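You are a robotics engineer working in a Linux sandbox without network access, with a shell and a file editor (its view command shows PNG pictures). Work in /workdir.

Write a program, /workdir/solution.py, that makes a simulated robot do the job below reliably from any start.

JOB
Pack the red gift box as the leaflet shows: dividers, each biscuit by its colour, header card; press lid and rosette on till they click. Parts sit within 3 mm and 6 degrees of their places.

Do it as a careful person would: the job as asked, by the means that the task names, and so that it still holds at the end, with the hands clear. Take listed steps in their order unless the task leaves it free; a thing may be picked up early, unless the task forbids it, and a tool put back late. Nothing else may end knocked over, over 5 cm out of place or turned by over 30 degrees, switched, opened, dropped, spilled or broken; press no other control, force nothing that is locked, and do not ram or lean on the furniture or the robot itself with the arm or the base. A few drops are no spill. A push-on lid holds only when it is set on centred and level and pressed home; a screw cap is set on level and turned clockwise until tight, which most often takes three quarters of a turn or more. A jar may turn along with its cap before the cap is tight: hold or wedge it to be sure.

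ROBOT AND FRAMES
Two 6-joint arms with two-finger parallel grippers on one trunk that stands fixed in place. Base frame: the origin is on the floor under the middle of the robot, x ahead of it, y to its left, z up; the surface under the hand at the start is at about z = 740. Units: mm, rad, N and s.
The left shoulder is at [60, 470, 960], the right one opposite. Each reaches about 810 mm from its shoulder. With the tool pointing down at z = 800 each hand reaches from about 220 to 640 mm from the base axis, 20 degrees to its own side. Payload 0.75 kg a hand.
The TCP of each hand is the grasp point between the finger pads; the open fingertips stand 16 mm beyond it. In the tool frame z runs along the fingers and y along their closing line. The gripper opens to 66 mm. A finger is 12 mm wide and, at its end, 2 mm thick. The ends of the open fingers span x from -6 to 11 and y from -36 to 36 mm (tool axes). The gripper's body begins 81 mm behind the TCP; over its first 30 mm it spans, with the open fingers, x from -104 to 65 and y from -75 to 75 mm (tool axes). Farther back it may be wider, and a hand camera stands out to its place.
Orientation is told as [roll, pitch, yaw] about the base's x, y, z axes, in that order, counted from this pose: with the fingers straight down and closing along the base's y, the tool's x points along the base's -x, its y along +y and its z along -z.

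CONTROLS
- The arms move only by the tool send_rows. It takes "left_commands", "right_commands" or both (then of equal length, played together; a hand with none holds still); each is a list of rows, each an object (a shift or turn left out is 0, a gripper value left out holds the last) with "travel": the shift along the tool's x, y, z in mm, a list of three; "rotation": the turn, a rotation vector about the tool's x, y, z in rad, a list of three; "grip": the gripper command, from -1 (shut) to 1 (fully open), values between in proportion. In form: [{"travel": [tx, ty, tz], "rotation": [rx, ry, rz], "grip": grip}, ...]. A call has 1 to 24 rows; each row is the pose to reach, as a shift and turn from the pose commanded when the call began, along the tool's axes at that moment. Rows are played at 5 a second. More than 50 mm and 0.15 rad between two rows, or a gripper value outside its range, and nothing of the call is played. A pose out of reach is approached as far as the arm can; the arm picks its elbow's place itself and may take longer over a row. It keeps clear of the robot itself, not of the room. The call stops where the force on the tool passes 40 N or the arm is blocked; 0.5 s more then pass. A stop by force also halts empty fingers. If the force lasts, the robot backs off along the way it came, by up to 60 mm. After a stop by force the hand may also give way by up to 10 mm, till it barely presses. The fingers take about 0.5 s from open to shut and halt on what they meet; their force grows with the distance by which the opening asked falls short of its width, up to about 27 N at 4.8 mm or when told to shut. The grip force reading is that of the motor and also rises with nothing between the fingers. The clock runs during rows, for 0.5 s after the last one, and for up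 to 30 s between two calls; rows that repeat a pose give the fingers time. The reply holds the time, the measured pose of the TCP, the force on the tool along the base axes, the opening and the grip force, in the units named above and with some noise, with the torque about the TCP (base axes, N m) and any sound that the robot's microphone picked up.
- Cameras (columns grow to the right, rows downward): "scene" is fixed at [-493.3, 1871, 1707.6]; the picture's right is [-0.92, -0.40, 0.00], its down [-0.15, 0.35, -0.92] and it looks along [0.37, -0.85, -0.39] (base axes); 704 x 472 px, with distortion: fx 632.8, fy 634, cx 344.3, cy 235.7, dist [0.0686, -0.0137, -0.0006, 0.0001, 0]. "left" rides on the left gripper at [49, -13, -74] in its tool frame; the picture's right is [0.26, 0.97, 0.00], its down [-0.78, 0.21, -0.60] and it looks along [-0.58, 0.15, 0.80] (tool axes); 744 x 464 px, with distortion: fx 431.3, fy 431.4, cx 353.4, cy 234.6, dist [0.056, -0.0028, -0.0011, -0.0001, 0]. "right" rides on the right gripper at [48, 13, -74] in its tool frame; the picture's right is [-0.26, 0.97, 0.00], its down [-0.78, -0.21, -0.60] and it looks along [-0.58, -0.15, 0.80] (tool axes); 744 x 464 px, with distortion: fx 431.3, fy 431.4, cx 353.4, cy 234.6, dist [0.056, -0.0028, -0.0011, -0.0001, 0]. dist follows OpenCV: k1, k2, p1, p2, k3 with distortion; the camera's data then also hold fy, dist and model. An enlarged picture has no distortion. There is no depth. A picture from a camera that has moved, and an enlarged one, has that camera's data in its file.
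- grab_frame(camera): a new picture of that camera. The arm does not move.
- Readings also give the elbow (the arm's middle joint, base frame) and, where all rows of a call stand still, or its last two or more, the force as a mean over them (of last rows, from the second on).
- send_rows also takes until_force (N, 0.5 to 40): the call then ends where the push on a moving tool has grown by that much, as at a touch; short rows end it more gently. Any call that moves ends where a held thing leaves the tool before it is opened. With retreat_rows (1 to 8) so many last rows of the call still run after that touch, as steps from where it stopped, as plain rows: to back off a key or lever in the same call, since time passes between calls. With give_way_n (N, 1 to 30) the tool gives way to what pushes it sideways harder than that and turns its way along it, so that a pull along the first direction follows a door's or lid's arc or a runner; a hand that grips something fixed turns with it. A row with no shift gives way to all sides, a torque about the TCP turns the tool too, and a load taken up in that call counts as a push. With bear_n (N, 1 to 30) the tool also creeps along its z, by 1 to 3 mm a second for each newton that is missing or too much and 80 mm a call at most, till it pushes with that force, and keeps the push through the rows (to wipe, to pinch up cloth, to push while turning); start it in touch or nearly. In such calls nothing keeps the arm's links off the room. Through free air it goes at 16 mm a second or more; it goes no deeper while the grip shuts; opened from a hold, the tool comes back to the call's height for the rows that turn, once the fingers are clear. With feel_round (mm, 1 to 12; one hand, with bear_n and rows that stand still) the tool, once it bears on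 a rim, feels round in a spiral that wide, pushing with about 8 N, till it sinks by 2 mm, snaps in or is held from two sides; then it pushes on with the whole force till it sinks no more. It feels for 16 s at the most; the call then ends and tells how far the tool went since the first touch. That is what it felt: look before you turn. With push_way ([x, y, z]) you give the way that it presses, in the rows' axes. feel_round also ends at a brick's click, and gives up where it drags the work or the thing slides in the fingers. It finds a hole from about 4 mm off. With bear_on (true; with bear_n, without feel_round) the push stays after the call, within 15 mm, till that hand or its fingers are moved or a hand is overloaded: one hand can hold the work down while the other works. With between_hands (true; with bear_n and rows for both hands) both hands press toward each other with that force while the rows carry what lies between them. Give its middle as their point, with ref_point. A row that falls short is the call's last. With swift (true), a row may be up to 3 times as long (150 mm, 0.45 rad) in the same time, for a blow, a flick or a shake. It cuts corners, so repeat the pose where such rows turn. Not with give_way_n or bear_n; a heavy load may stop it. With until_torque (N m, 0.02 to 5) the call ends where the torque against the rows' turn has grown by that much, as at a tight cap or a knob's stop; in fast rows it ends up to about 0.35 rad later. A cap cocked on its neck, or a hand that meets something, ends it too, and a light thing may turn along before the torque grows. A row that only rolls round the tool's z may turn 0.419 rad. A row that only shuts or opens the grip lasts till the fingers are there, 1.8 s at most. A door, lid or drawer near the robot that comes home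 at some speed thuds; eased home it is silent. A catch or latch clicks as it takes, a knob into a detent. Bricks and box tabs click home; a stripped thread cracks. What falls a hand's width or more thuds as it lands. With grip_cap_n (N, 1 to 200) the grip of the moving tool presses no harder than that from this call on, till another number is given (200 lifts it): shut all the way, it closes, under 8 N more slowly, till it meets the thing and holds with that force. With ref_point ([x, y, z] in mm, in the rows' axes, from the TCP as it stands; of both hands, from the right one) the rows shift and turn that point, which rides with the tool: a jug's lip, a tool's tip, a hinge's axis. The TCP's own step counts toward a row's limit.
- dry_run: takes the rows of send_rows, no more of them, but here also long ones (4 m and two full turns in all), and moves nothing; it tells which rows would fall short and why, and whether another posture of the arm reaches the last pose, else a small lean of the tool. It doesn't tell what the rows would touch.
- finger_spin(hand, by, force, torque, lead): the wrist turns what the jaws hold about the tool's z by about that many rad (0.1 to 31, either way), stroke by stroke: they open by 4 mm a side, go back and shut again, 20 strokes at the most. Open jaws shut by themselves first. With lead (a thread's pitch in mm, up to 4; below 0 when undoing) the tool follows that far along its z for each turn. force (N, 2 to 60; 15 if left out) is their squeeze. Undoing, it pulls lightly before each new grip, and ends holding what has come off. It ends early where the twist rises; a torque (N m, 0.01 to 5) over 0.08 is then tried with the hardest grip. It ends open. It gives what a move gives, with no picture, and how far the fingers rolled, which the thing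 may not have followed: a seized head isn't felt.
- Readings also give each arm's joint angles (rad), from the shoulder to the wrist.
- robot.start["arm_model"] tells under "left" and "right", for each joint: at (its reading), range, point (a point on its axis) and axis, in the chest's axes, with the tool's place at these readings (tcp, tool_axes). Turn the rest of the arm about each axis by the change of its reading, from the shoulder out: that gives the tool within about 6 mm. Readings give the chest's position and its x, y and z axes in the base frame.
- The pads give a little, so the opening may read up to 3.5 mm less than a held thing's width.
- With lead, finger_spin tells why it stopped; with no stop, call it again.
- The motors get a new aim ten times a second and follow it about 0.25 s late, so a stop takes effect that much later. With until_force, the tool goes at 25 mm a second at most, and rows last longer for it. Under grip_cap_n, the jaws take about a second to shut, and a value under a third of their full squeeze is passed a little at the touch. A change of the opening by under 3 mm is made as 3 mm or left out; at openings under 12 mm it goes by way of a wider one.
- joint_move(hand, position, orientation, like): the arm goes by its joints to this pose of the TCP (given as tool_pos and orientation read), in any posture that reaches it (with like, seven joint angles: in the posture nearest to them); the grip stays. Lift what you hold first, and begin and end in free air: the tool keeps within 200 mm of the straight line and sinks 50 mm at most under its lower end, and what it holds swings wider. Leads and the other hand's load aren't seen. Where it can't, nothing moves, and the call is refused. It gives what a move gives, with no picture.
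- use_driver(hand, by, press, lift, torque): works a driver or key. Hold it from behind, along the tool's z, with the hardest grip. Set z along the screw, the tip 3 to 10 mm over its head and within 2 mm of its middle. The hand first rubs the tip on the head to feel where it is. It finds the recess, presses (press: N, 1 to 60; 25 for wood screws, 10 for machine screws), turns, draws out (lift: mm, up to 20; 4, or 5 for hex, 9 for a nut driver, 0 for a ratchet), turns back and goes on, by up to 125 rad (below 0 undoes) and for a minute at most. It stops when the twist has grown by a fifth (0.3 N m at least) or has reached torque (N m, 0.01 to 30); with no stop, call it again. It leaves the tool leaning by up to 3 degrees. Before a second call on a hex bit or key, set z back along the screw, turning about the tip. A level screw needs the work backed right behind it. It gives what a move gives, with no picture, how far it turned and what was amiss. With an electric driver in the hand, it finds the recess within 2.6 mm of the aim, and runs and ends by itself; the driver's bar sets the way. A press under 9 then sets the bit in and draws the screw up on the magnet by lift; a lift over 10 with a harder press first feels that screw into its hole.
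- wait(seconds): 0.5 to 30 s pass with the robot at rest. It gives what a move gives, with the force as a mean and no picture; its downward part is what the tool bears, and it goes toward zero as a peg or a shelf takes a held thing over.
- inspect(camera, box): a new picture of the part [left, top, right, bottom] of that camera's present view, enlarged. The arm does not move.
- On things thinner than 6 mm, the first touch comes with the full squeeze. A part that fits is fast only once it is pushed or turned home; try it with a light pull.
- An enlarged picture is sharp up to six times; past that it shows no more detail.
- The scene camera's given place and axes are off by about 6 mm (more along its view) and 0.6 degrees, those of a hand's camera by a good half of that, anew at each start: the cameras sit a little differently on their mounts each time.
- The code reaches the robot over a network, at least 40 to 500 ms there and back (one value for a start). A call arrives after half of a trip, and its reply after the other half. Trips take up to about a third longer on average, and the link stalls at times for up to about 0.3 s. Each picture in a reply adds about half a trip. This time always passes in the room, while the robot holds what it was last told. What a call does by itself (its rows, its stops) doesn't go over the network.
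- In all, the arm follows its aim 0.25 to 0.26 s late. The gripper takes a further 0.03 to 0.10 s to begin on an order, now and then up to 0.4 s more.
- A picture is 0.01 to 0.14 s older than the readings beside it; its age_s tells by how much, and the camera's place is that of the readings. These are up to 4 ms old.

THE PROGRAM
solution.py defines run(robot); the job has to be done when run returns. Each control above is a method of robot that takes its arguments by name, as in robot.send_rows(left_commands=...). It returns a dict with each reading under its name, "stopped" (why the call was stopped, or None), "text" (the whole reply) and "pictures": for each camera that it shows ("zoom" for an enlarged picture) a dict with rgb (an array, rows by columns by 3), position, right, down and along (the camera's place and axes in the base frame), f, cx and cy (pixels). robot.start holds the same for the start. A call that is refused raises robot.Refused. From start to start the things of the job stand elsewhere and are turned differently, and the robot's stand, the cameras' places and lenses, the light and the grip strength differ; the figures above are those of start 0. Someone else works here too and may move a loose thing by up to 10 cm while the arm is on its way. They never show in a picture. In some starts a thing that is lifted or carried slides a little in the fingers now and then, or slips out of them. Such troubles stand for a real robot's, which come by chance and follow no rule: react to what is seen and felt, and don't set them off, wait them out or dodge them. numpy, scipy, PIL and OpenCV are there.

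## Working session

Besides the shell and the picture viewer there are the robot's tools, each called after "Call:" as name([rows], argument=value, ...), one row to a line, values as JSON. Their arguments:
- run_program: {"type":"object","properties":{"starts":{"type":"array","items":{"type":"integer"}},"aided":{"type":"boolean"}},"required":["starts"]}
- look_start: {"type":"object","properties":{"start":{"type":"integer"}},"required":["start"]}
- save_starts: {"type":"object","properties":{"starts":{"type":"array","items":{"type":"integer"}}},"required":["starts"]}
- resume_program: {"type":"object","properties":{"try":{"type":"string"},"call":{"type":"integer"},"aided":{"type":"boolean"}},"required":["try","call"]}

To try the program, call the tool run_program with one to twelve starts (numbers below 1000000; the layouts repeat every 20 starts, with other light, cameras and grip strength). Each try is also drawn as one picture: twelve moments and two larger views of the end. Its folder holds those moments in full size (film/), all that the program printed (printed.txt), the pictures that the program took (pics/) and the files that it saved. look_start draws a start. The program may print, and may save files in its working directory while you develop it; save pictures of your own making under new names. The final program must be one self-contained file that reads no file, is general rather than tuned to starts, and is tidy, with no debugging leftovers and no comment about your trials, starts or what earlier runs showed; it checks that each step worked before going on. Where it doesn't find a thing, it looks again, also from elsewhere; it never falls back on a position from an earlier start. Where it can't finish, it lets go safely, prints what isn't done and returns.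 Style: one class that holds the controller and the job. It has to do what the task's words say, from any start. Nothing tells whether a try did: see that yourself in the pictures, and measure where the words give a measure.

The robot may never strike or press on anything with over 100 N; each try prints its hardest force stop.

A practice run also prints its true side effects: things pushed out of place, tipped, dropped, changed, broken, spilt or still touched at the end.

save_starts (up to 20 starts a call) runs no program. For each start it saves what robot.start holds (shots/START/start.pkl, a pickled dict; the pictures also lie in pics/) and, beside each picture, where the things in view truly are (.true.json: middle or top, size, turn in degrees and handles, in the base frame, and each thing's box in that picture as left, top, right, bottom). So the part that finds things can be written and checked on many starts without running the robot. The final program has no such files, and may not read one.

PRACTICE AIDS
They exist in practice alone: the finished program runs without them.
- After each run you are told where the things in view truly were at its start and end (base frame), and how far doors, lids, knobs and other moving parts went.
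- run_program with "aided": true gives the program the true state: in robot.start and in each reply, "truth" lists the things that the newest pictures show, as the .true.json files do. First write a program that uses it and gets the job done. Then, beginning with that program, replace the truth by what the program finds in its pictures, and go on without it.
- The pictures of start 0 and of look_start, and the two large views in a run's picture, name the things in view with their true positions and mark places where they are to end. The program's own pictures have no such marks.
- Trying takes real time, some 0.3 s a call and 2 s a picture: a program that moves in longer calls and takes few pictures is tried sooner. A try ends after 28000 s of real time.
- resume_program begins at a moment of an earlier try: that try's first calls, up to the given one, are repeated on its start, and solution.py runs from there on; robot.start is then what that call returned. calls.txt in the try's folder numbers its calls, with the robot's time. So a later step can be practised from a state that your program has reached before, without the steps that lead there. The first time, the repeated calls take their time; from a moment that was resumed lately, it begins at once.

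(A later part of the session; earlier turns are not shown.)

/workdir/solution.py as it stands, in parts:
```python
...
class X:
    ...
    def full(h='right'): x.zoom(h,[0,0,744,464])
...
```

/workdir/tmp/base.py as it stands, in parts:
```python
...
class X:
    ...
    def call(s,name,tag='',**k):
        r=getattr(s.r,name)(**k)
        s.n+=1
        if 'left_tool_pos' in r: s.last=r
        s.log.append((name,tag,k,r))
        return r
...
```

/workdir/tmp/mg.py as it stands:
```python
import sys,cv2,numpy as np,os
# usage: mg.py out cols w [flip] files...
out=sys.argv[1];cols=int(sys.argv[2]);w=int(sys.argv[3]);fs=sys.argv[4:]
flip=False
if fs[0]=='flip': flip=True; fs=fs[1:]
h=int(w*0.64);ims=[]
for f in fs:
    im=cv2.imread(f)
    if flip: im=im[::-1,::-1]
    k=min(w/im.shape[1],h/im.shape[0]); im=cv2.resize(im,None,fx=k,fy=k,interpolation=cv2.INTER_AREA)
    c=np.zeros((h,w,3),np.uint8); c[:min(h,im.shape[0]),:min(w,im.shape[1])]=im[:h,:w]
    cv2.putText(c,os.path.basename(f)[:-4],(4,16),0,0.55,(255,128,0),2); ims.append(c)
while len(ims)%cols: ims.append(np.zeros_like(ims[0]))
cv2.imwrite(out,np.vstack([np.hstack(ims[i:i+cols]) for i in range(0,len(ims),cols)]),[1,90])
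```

Call:
run_program(starts=[1])

```text
start 1: the program ran to its end; ended at 76 s after 81 calls; force stops 0; side effects: none; picture: runs/006_start1/film.png
truly, at the start (base frame, mm): long divider middle [364.0, -350.0, 762.0], turned -90.0 degrees; long divider middle [396.0, -350.0, 762.0], turned -90.0 degrees; short divider middle [268.0, -350.0, 762.0], turned -90.0 degrees; short divider middle [300.0, -350.0, 762.0], turned -90.0 degrees; short divider middle [332.0, -350.0, 762.0], turned -90.0 degrees; iced biscuit middle [412.0, 250.0, 752.0], turned -120.0 degrees; iced biscuit middle [390.0, 104.0, 752.0], turned -25.0 degrees; iced biscuit middle [368.0, 166.0, 752.0], turned -8.0 degrees; iced biscuit middle [326.0, 295.0, 752.0], turned 54.0 degrees; iced biscuit middle [433.0, 189.0, 752.0], turned 45.0 degrees; iced biscuit middle [391.0, 313.0, 752.0], turned -178.0 degrees; iced biscuit middle [348.0, 229.0, 752.0], turned -27.0 degrees; iced biscuit middle [494.0, 208.0, 752.0], turned -73.0 degrees; iced biscuit middle [476.0, 270.0, 752.0], turned 146.0 degrees; iced biscuit middle [451.0, 121.0, 752.0], turned -94.0 degrees; iced biscuit middle [516.0, 142.0, 752.0], turned -102.0 degrees
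truly, at the end (base frame, mm): long divider middle [364.0, -350.0, 762.0], turned -90.0 degrees; long divider middle [396.0, -350.0, 762.0], turned -90.0 degrees; short divider middle [268.0, -350.0, 762.0], turned -90.0 degrees; short divider middle [300.0, -350.0, 762.0], turned -90.0 degrees; short divider middle [332.0, -350.0, 762.0], turned -90.0 degrees; iced biscuit middle [412.0, 250.0, 752.0], turned -120.0 degrees; iced biscuit middle [390.0, 104.0, 752.0], turned -25.0 degrees; iced biscuit middle [368.0, 166.0, 752.0], turned -8.0 degrees; iced biscuit middle [326.0, 295.0, 752.0], turned 54.0 degrees; iced biscuit middle [433.0, 189.0, 752.0], turned 45.0 degrees; iced biscuit middle [391.0, 313.0, 752.0], turned -178.0 degrees; iced biscuit middle [348.0, 229.0, 752.0], turned -27.0 degrees; iced biscuit middle [494.0, 208.0, 752.0], turned -73.0 degrees; iced biscuit middle [476.0, 270.0, 752.0], turned 146.0 degrees; iced biscuit middle [451.0, 121.0, 752.0], turned -94.0 degrees; iced biscuit middle [516.0, 142.0, 752.0], turned -102.0 degrees
```

```bash
cd /workdir/runs/006_start1/pics; ls *zoom.png | tr '\n' ' '; Z=($(ls *zoom.png)); python3 /workdir/tmp/mg.py /workdir/tmp/a.jpg 3 560 flip ${Z[@]:0:14};  python3 /workdir/tmp/mg.py /workdir/tmp/b.jpg 2 744 flip ${Z[@]:14:8}
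```

```text
005_zoom.png 008_zoom.png 010_zoom.png 012_zoom.png 014_zoom.png 016_zoom.png 021_zoom.png 024_zoom.png 028_zoom.png 031_zoom.png 035_zoom.png 038_zoom.png 042_zoom.png 045_zoom.png 049_zoom.png 050_zoom.png 054_zoom.png 055_zoom.png 058_zoom.png 059_zoom.png 063_zoom.png 064_zoom.png 068_zoom.png 071_zoom.png 075_zoom.png 078_zoom.png 079_zoom.png 083_zoom.png 086_zoom.png 090_zoom.png 093_zoom.png 
```

View /workdir/tmp/a.jpg

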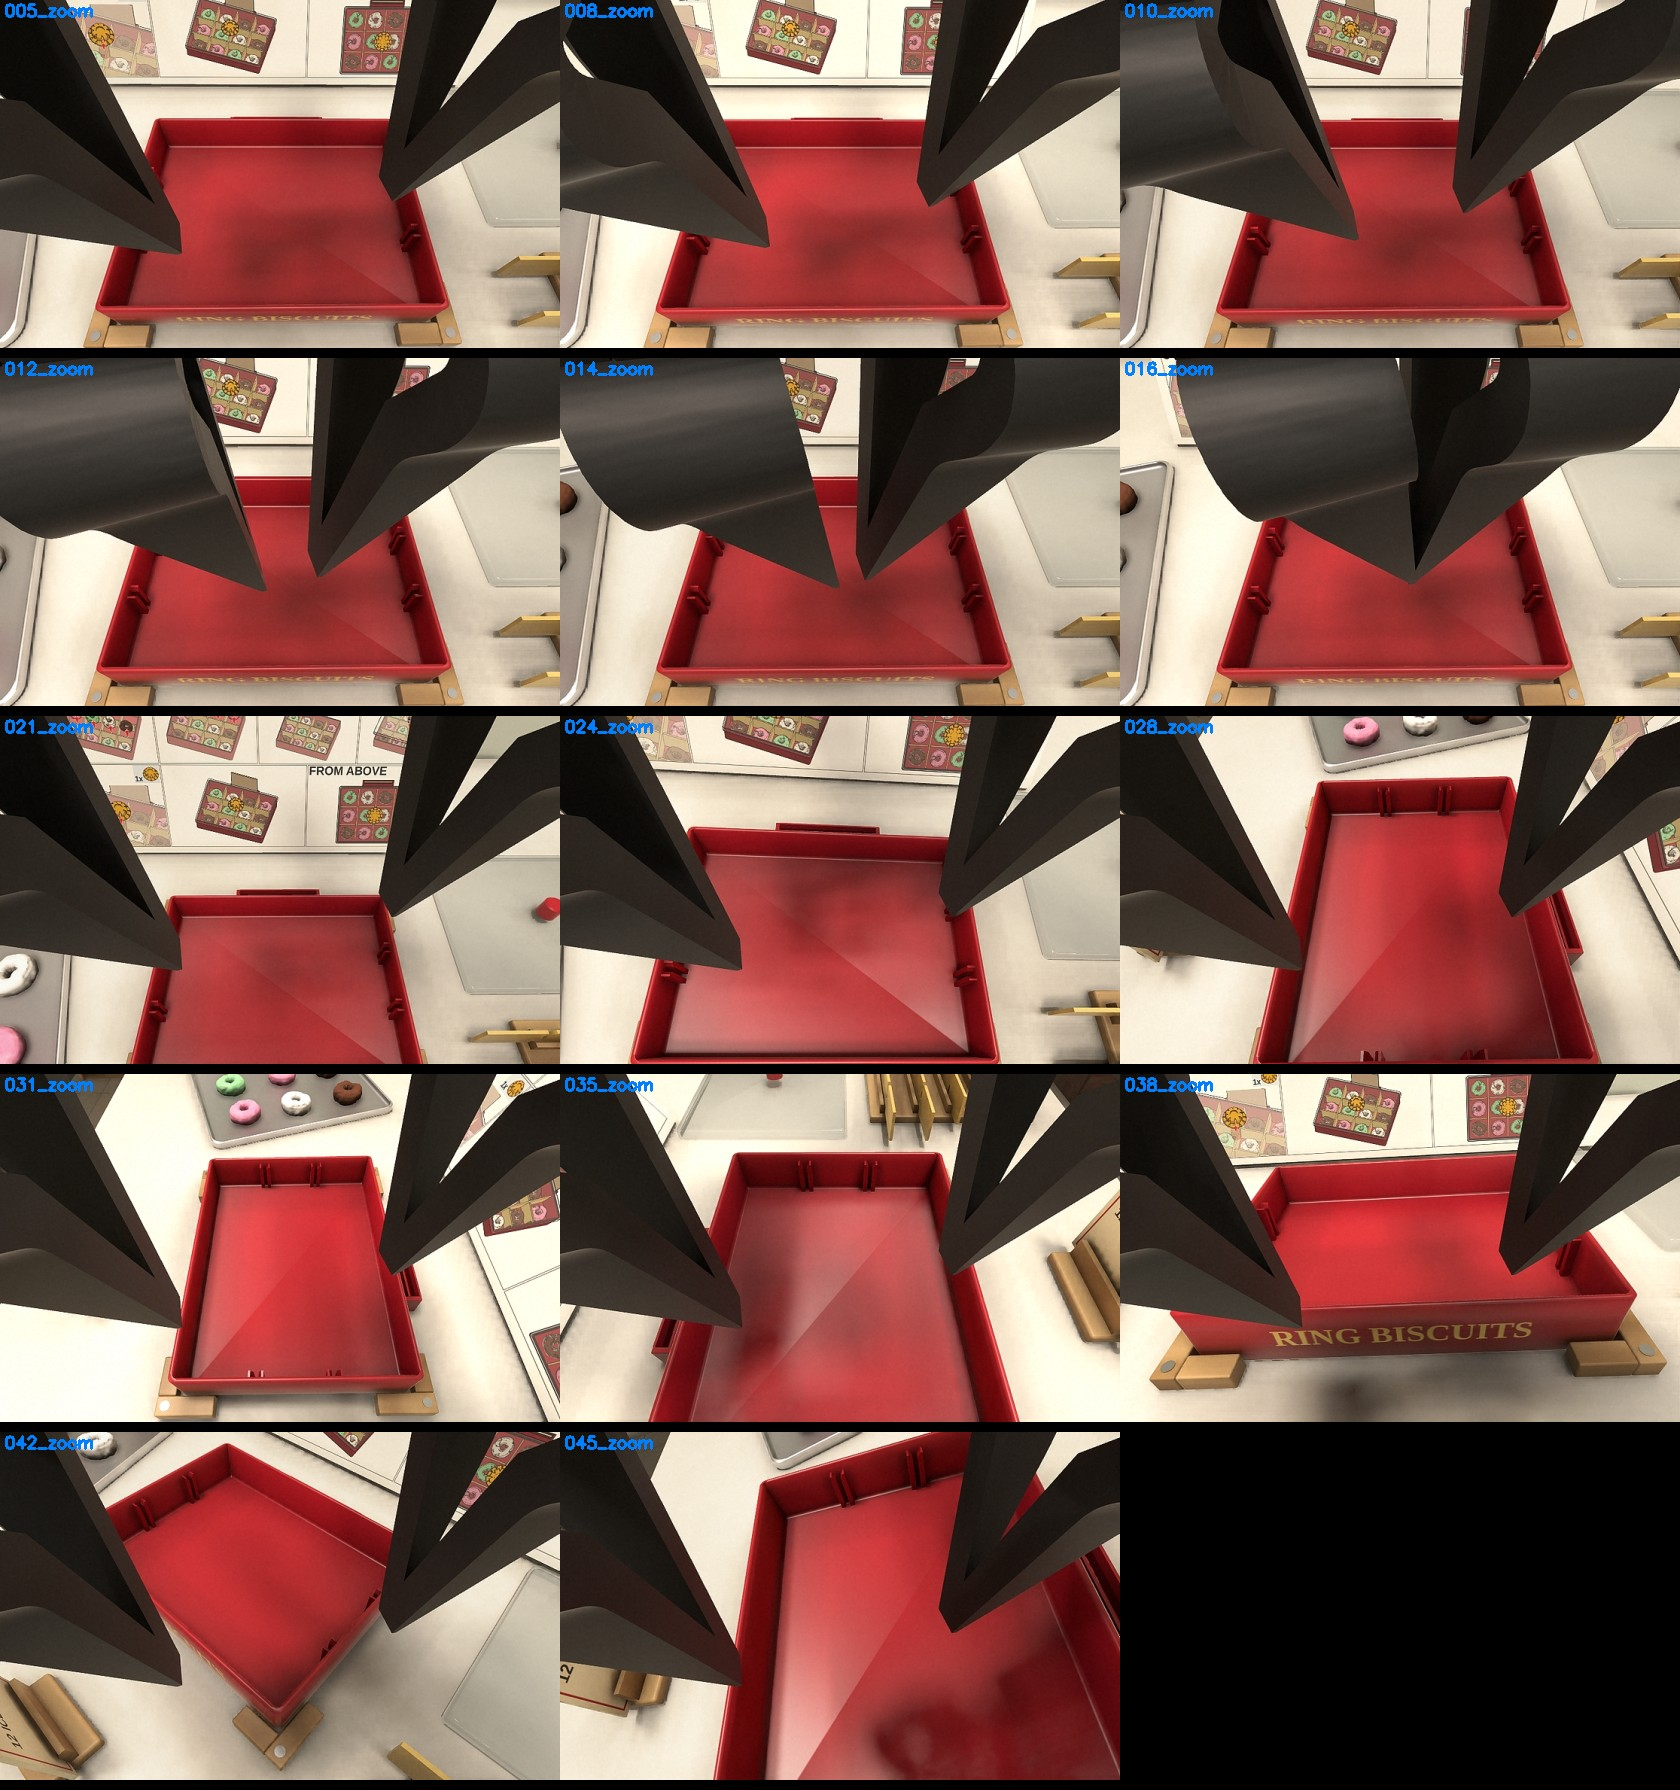

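View /workdir/tmp/b.jpg

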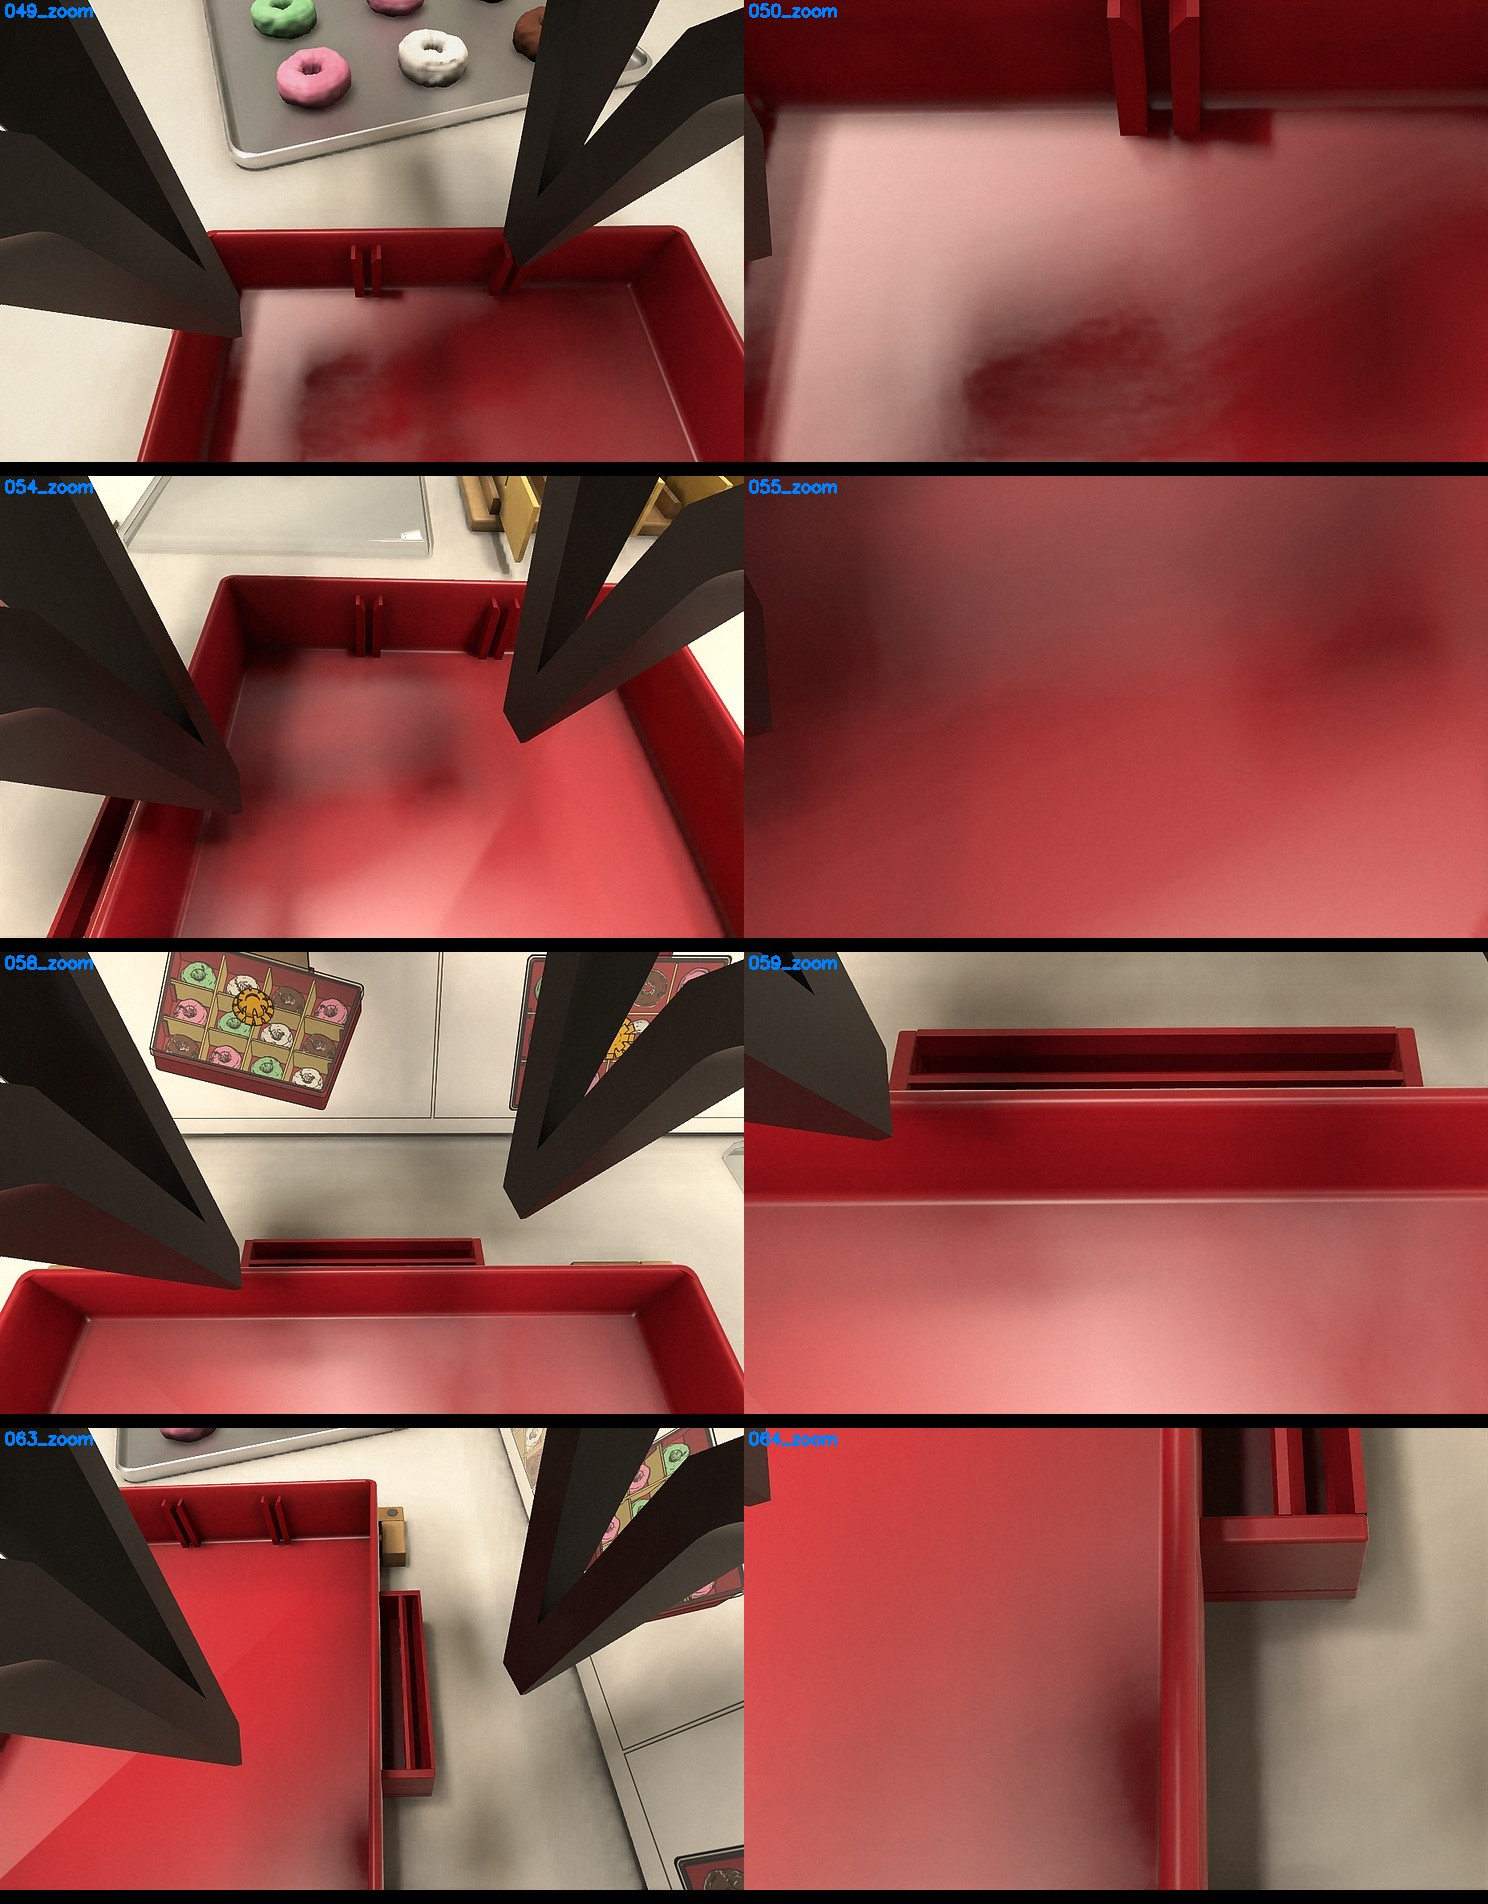

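```bash
cd /workdir/runs/006_start1/pics; Z=($(ls *zoom.png)); python3 /workdir/tmp/mg.py /workdir/tmp/a.jpg 3 600 flip ${Z[@]:22:9}
```

```text
(no output)
```

View /workdir/tmp/a.jpg

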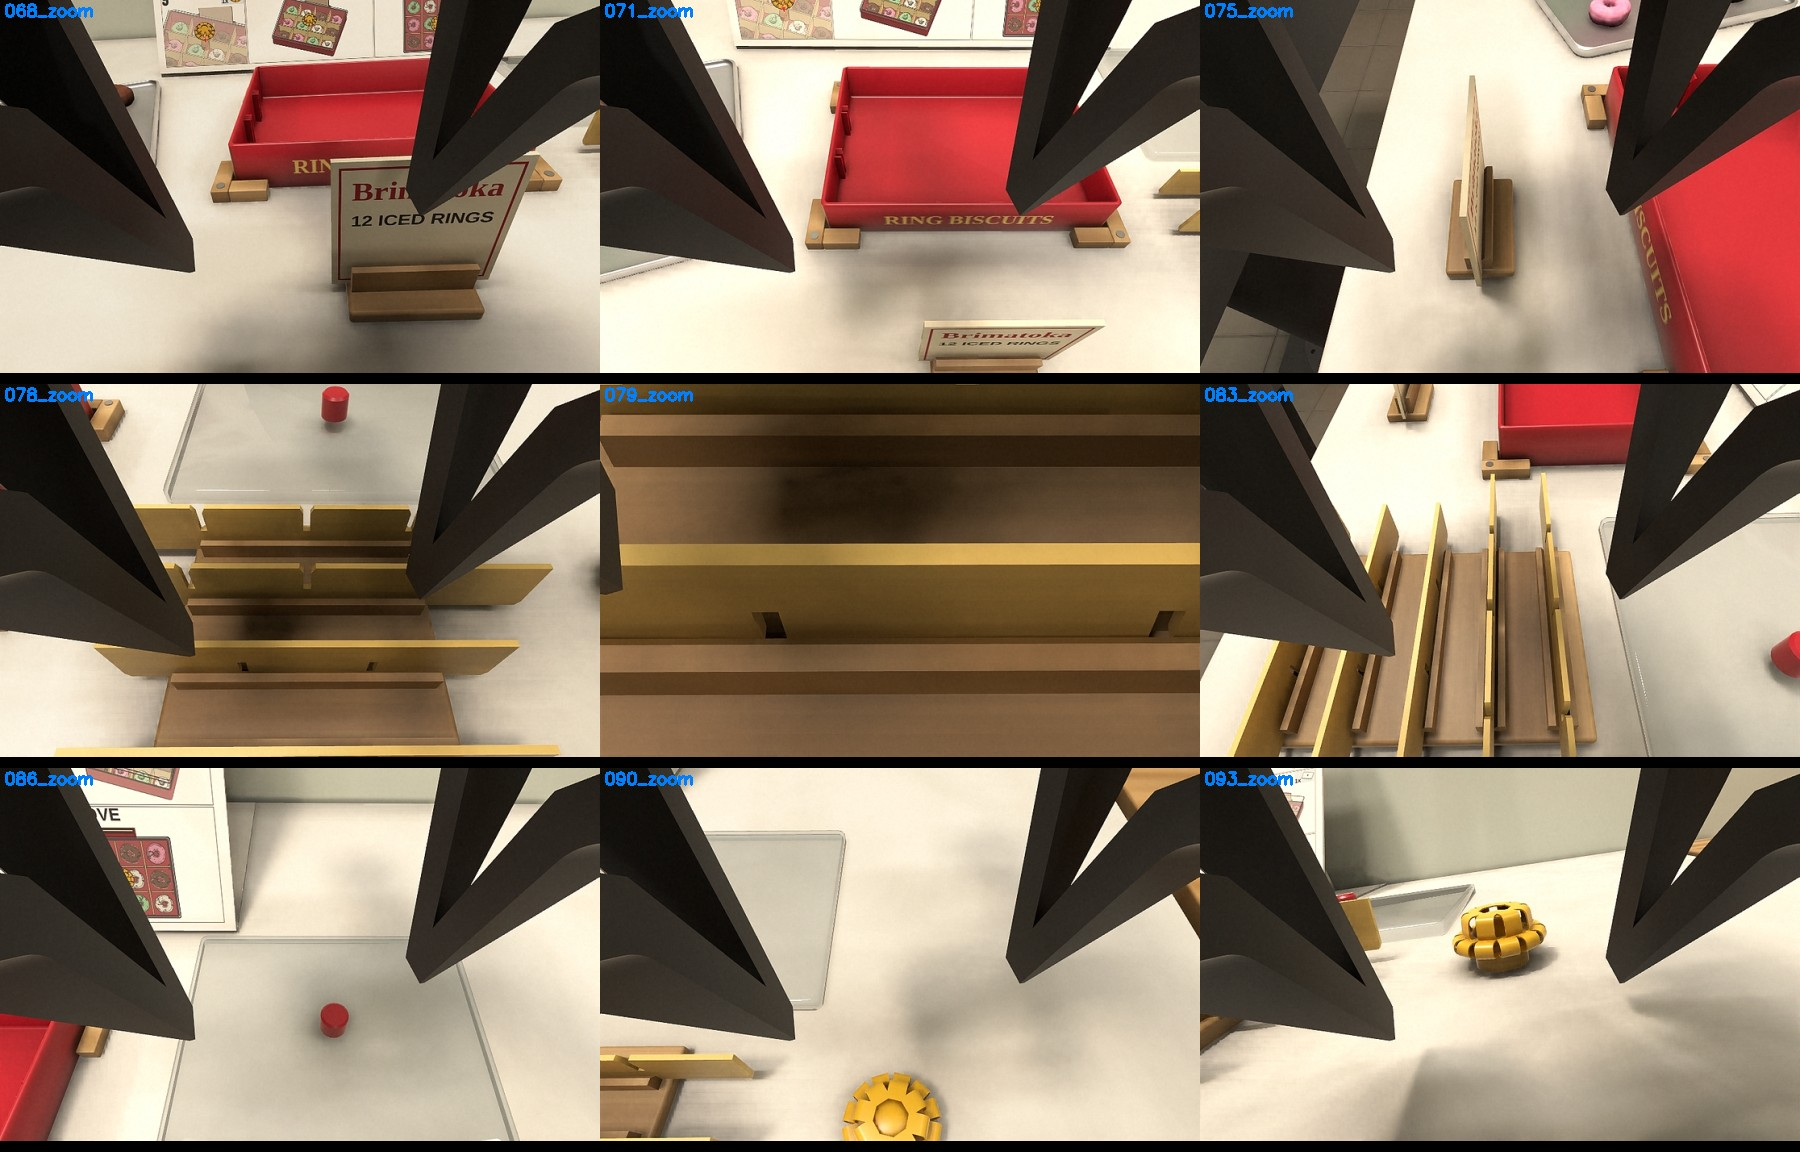

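```bash
mkdir -p /workdir/src; cd /workdir
cat > src/geo.py <<'E'
import itertools
from types import SimpleNamespace as Record

import cv2
import numpy as np
from scipy.spatial.transform import Rotation

X, Y, Z = np.eye(3)
DOWN = np.diag([-1.0, 1.0, -1.0])


# ---------------------------------------------------------------- poses

def turn(vector):
    """Rotation matrix of a rotation vector."""
    return cv2.Rodrigues(np.asarray(vector, float))[0]


def turn_vector(matrix):
    return Rotation.from_matrix(matrix[:3, :3]).as_rotvec()


def pose(place=(0, 0, 0), axes=np.eye(3)):
    result = np.eye(4)
    result[:3, :3] = axes
    result[:3, 3] = place
    return result


def twist(six):
    """Pose made of a shift and a rotation vector."""
    return pose(six[:3], turn(six[3:6]))


def six_of(frame):
    return np.r_[frame[:3, 3], turn_vector(frame)]


def inverse(frame):
    return pose(-frame[:3, :3].T @ frame[:3, 3], frame[:3, :3].T)


def carry(frame, points):
    return np.asarray(points, float) @ frame[:3, :3].T + frame[:3, 3]


def unit(vectors):
    vectors = np.asarray(vectors, float)
    return vectors / np.maximum(np.linalg.norm(vectors, axis=-1, keepdims=True), 1e-9)


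def shifted(frame, shift):
    return pose(frame[:3, 3] + shift, frame[:3, :3])


def blend(first, second, share):
    """The pose that lies this share of the way from the first to the second."""
    axes = turn(share * turn_vector(second[:3, :3] @ first[:3, :3].T)) @ first[:3, :3]
    return pose(first[:3, 3] + share * (second[:3, 3] - first[:3, 3]), axes)


def yaw_of(frame):
    return np.arctan2(frame[1, 0] - frame[0, 1], frame[0, 0] + frame[1, 1])


E
cat > src/vis.py <<'E'
# ---------------------------------------------------------------- pictures

def make_view(picture, balance=(1.0, 1.0, 1.0)):
    """A picture without distortion, with its camera's data."""
    rgb = np.asarray(picture["rgb"], np.float32) * np.float32(balance)
    focal, centre = float(picture["f"]), np.array([picture["cx"], picture["cy"]], float)
    if "dist" in picture:
        given = np.array([[focal, 0, centre[0]], [0, picture["fy"], centre[1]], [0, 0, 1]])
        wanted = np.array([[focal, 0, centre[0]], [0, focal, centre[1]], [0, 0, 1]])
        rgb = cv2.undistort(rgb, given, np.asarray(picture["dist"], float), None, wanted)
    axes = Rotation.from_matrix(np.column_stack([picture[k] for k in ("right", "down", "along")]))
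    return Record(rgb=rgb, focal=focal, centre=centre, read=pose(picture["position"], axes.as_matrix()))


def project(view, points):
    """Pixels of points that are given in the camera's frame."""
    return view.centre + view.focal * points[..., :2] / np.maximum(points[..., 2:], 1.0)


def sample(image, pixels):
    pixels = np.asarray(pixels, np.float32)
    return cv2.remap(image, pixels[..., 0], pixels[..., 1], cv2.INTER_LINEAR, borderMode=cv2.BORDER_CONSTANT)


def redness(rgb):
    return (rgb[..., 0] - np.maximum(rgb[..., 1], rgb[..., 2])) / (rgb[..., 0] + 25.0)


def yellowness(rgb):
    return (rgb[..., 1] - rgb[..., 2]) / (rgb[..., 1] + 25.0)


def is_robot(rgb):
    top = rgb.max(-1)
    return (top < 85) & (top - rgb.min(-1) < 0.3 * top + 12)


def is_red(rgb):
    return (redness(rgb) > 0.36) & (yellowness(rgb) < 0.15)


def is_yellow(rgb):
    return (yellowness(rgb) > 0.33) & (rgb[..., 1] > 0.66 * rgb[..., 0])


def red_edge(inside, outside):
    return (redness(inside) > 0.25) & (yellowness(inside) < 0.15) & (redness(inside) > redness(outside) + 0.2) \
        & (outside[..., 1] > inside[..., 1] + 15) & ~is_robot(outside) & ~is_yellow(outside)


def yellow_edge(inside, outside):
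    return is_yellow(inside) & (yellowness(inside) > yellowness(outside) + 0.13) & ~is_robot(outside)


# ---------------------------------------------------------------- outlines of the parts

def line(start, end, outward, test, bevel=0.0, spacing=3.0):
    """Points on a straight edge, with its direction, its outer side and the test of its colours."""
    start, end = np.asarray(start, float), np.asarray(end, float)
    count = max(2, int(np.linalg.norm(end - start) / spacing))
    points = start + np.outer((np.arange(count) + 0.5) / count, end - start)
    return Record(points=points, along=np.tile(unit(end - start), (count, 1)),
                  outward=np.tile(np.asarray(outward, float), (count, 1)), test=test, bevel=bevel)


def prism(eye, corners, axis, low, high, test, bevel=0.0, spacing=3.0, trim=0.0, ends=(True, True)):
    """Silhouette of a polygon, counter-clockwise about the axis, that is drawn out along that axis."""
    corners = np.asarray(corners, float)
    following = np.roll(corners, -1, 0)
    normals = unit(np.cross(following - corners, axis))
    facing = np.sum(normals * (eye - corners), 1) > 0
    edges = []
    for i, (start, end, normal) in enumerate(zip(corners, following, normals)):
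        cut = unit(end - start) * trim
        for level, sign, wanted in ((low, -1, ends[0]), (high, 1, ends[1])):
            if wanted and (sign * (eye @ axis - level) > 0) != facing[i]:
                edges.append(line(start + cut + level * axis, end - cut + level * axis,
                                  normal + sign * axis, test, bevel, spacing))
        if facing[i] != facing[i - 1] and high - low > 10:
            edges.append(line(start + (low + trim) * axis, start + (high - trim) * axis,
                              normal + normals[i - 1], test, bevel, spacing))
    return edges


def rectangle(half_x, half_y, middle_x=0.0):
    return [(middle_x + sx * half_x, sy * half_y, 0) for sx, sy in ((1, -1), (1, 1), (-1, 1), (-1, -1))]


# ---------------------------------------------------------------- fitting outlines to pictures

def find_edges(view, edges, placed, reach):
    """Looks across each expected edge point, up to reach pixels, for a step between the right colours."""
    if not edges:
        return None
    points, along, outward = (np.vstack([getattr(e, key) for e in edges]) for key in ("points", "along", "outward"))
    group = np.concatenate([np.full(len(e.points), i) for i, e in enumerate(edges)])
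    bevel = np.array([e.bevel for e in edges])[group]
    seen = carry(placed, points)
    pixels = project(view, seen)
    tangent = unit(project(view, carry(placed, points + 0.1 * along)) - pixels)
    normal = tangent[:, ::-1] * (1, -1)
    normal *= np.sign(np.sum(normal * (project(view, carry(placed, points + 0.1 * outward)) - pixels), 1))[:, None]
    pixels = pixels + normal * (bevel * view.focal / np.maximum(seen[:, 2], 1.0))[:, None]
    size = np.array(view.rgb.shape[1::-1])
    keep = np.flatnonzero((seen[:, 2] > 25) & np.all((pixels > 4) & (pixels < size - 5), 1))
    if len(keep) == 0:
        return None
    points, group, bevel, pixels, tangent, normal = (a[keep] for a in (points, group, bevel, pixels, tangent, normal))
    margin = 5
    steps = np.arange(-2 * int(np.ceil(reach)) - margin, 2 * int(np.ceil(reach)) + margin + 1) * 0.5
    across = pixels[:, None] + steps[None, :, None] * normal[:, None]
    profile = sum(sample(view.rgb, across + k * tangent[:, None]) for k in (-1.5, -0.5, 0.5, 1.5)) / 4
    slope = np.linalg.norm(profile[:, 4:] + profile[:, 3:-1] - profile[:, 1:-3] - profile[:, :-4], axis=2) / 2
    before, here, after = (slope[:, margin - 2 + k:slope.shape[1] - margin + 2 + k] for k in (-1, 0, 1))
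    inside, outside = profile[:, :-2 * margin], profile[:, 2 * margin:]
    near_inside = profile[:, 2:-2 * margin + 2]
    good = (here >= before) & (here > after) & (here > 5)
    good &= np.all((across > 1) & (across < size - 2), 2)[:, 2 * margin:]
    for test in {e.test for e in edges}:
        rows = np.isin(group, [i for i, e in enumerate(edges) if e.test is test])
        good[rows] &= test(inside[rows], outside[rows]) | test(near_inside[rows], outside[rows])
    offsets = steps[margin:-margin]
    score = np.where(good, here / (1 + (offsets / reach) ** 2), 0)
    best = score.argmax(1)
    rows = np.flatnonzero(score.max(1) > 0)
    a, b, c = (s[rows, best[rows]] for s in (before, here, after))
    offset = offsets[best[rows]] + 0.25 * (a - c) / np.minimum(a - 2 * b + c, -1e-6)
    return Record(points=points[rows], index=keep[rows], normal=normal[rows], bevel=bevel[rows], group=group[rows],
                  pixels=pixels[rows] + offset[:, None] * normal[rows], expected=len(keep))


def misses(view, match, placed):
    """By how many pixels the edges that were found lie outside the outline."""
    seen = carry(placed, match.points)
    return np.sum((match.pixels - project(view, seen)) * match.normal, 1) - match.bevel * view.focal / seen[:, 2]


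def fit(layout, spread, reaches, start=None):
    """Finds the unknowns that lay outlines on pictures.

    layout(unknowns) lists (view, outline, the outline's pose in that camera's frame). The unknowns are
    expected about zero with the given spread; reaches are the search widths in mm, round by round.
    """
    spread = np.asarray(spread, float)
    state = np.zeros(len(spread)) if start is None else np.asarray(start) / spread
    information, matches, errors = np.eye(len(spread)), [], []
    for reach in reaches:
        matches, widths = [], []
        for view, outline, placed in layout(state * spread):
            edges = outline(inverse(placed)[:3, 3])
            depth = np.median(carry(placed, np.vstack([e.points for e in edges]))[:, 2]) if edges else 1.0
            widths.append(float(np.clip(reach * view.focal / max(depth, 60.0), 2.0, 70.0)))
            matches.append(find_edges(view, edges, placed, widths[-1]))

        def residuals(scaled):
            return [np.zeros(0) if match is None else misses(view, match, placed)
                    for match, (view, _, placed) in zip(matches, layout(scaled * spread))]

        if not any(len(r) for r in residuals(state)):
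            errors = residuals(state)
            break
        width = np.concatenate([np.full(len(r), w) for r, w in zip(residuals(state), widths)])
        crowd = np.concatenate([1 + np.bincount(m.group)[m.group] / 4.0 for m in matches if m is not None])
        for share in (0.6, 0.3, 0.15):
            error = np.concatenate(residuals(state))
            slopes = np.column_stack([(np.concatenate(residuals(state + step)) - error) / 1e-3
                                      for step in 1e-3 * np.eye(len(state))])
            scale = np.maximum(share * width, 0.6)
            weight = 1 / (1 + (error / scale) ** 2) ** 2 / (crowd * np.maximum(0.25, 0.3 * scale) ** 2)
            information = slopes.T @ (slopes * weight[:, None]) + np.eye(len(state))
            state = state - np.linalg.solve(information, slopes.T @ (weight * error) + state)
        errors = residuals(state)
    return Record(values=state * spread, doubt=np.linalg.inv(information) * np.outer(spread, spread),
                  matches=matches, errors=errors, hits=[int(np.sum(np.abs(e) < 1.2)) for e in errors],
                  expected=[0 if m is None else m.expected for m in matches], strain=float(state @ state))


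E
cat > tmp/dev.py <<'E'
import pickle,sys,glob,json,os
for _f in ('geo','vis'): exec(open('/workdir/src/%s.py'%_f).read())
np.set_printoptions(precision=2,suppress=True,linewidth=200)
def draw(view,items,res=None,k=1):
    im=np.clip(view.rgb,0,255).astype(np.uint8)[:,:,::-1].copy()
    if k!=1: im=cv2.resize(im,None,fx=k,fy=k,interpolation=cv2.INTER_CUBIC)
    for i,(v,outline,placed) in enumerate(items):
        if v is not view: continue
        for e in outline(inverse(placed)[:3,3]):
            for p in project(v,carry(placed,e.points)):
                if abs(p).max()<3000: cv2.circle(im,tuple(int(a) for a in ((p+.5)*k-.5)*8),6,(255,255,0),-1,cv2.LINE_AA,3)
        if res is not None and res.matches[i] is not None:
            for p,e in zip(res.matches[i].pixels,res.errors[i]):
                cv2.circle(im,tuple(int(a) for a in ((p+.5)*k-.5)*8),10,(0,255,0) if abs(e)<1.2 else (255,0,255),-1,cv2.LINE_AA,3)
    return im
def sheet(ims,cols,w,out='/workdir/tmp/a.jpg',flip=True,names=None):
    h=int(w*0.64);o=[]
    for i,im in enumerate(ims):
        if flip: im=im[::-1,::-1]
        k=min(w/im.shape[1],h/im.shape[0]); im=cv2.resize(im,None,fx=k,fy=k,interpolation=cv2.INTER_AREA)
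        c=np.zeros((h,w,3),np.uint8); c[:min(h,im.shape[0]),:min(w,im.shape[1])]=im[:h,:w]
        cv2.putText(c,str(names[i] if names else i),(4,16),0,0.55,(255,128,0),2); o.append(c)
    while len(o)%cols: o.append(np.zeros_like(o[0]))
    cv2.imwrite(out,np.vstack([np.hstack(o[i:i+cols]) for i in range(0,len(o),cols)]),[1,88])
def views_of(run):
    st,log=pickle.load(open(glob.glob('/workdir/runs/%03d_*/log.pkl'%run)[0],'rb'))
    V=[];last=st
    for n,t,a,r in log:
        if 'left_tool_pos' in r: last=r
        if n=='inspect':
            v=make_view(r['pictures']['zoom']); v.reading=last; v.cam=a['camera']; v.box=a['box']; v.tag=t; V.append(v)
    return st,V
E
cat > tmp/t.py <<'E'
exec(open('tmp/dev.py').read())
st,V=views_of(6)
print(V[0].focal,V[0].centre,V[15].focal,V[15].centre,V[15].box,V[0].rgb.shape,V[15].rgb.shape)
def box(A,B,H,r=1.0):
    return lambda eye: prism(eye,rectangle(B-r,A-r),Z,r,H-r,red_edge,r,trim=3)
ims=[]
for i in [0,6,7,8,9,10,11,12,13,14,16,18]:
    v=V[i]
    lay=lambda x:[(v,box(98,74,36),inverse(v.read@twist(x))@pose((450,-110,740)))]
    r=fit(lay,[6,6,6,.05,.05,.05],[20,12,6,3,1.5,1])
    print(i,r.values*[1,1,1,57,57,57],r.hits,r.expected,np.sqrt(np.diag(r.doubt))*[1,1,1,57,57,57])
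    ims.append(draw(v,lay(r.values),r))
sheet(ims,3,600)
E
python3 tmp/t.py
```

```text
436.1 [363.5 233. ] 1342.7 [290.1 537.7] [260, 60, 500, 210] (462, 744, 3) (462, 744, 3)
0 [-1.11  0.29  3.69 -0.72 -0.7   1.01] [97] [234] [0.68 0.38 0.09 0.09 0.14 0.06]
6 [-1.82  0.17  3.97 -0.65 -0.69  0.99] [102] [149] [1.04 1.23 0.49 0.23 0.19 0.08]
7 [-1.76  0.88  2.83 -0.69 -0.82  1.05] [83] [154] [0.88 0.98 0.34 0.22 0.21 0.06]
8 [-6.07 -5.56 -1.66 -0.02 -1.2   0.48] [116] [170] [0.46 0.56 0.28 0.1  0.12 0.08]
9 [-4.97 -8.56 -2.98 -0.5  -1.44  0.5 ] [136] [234] [0.74 0.48 0.12 0.09 0.16 0.09]
10 [10.18  0.26  2.44  0.17 -1.02  0.71] [104] [155] [0.49 0.46 0.23 0.09 0.12 0.09]
11 [ 3.23 -1.23  3.3  -1.07 -1.56  1.16] [124] [234] [0.46 0.25 0.08 0.07 0.11 0.05]
12 [-4.83 -3.57 -3.49 -0.51 -1.21  0.76] [117] [234] [0.43 0.63 0.3  0.14 0.09 0.09]
13 [-2.28 -1.43  9.11 -0.14 -1.28  0.6 ] [79] [107] [0.96 2.43 0.5  0.57 0.32 0.09]
14 [-5.62 -7.04 -2.85 -0.16 -1.08  0.61] [57] [75] [0.93 0.7  0.42 0.3  0.35 0.06]
16 [-3.72 -9.91  0.61 -2.88  3.15  0.17] [52] [103] [0.51 0.58 0.21 0.18 0.18 0.08]
18 [  7.35 -10.44  -2.61  -2.78  -1.8   -3.51] [18] [77] [3.83 1.9  0.59 0.84 1.09 0.19]
```

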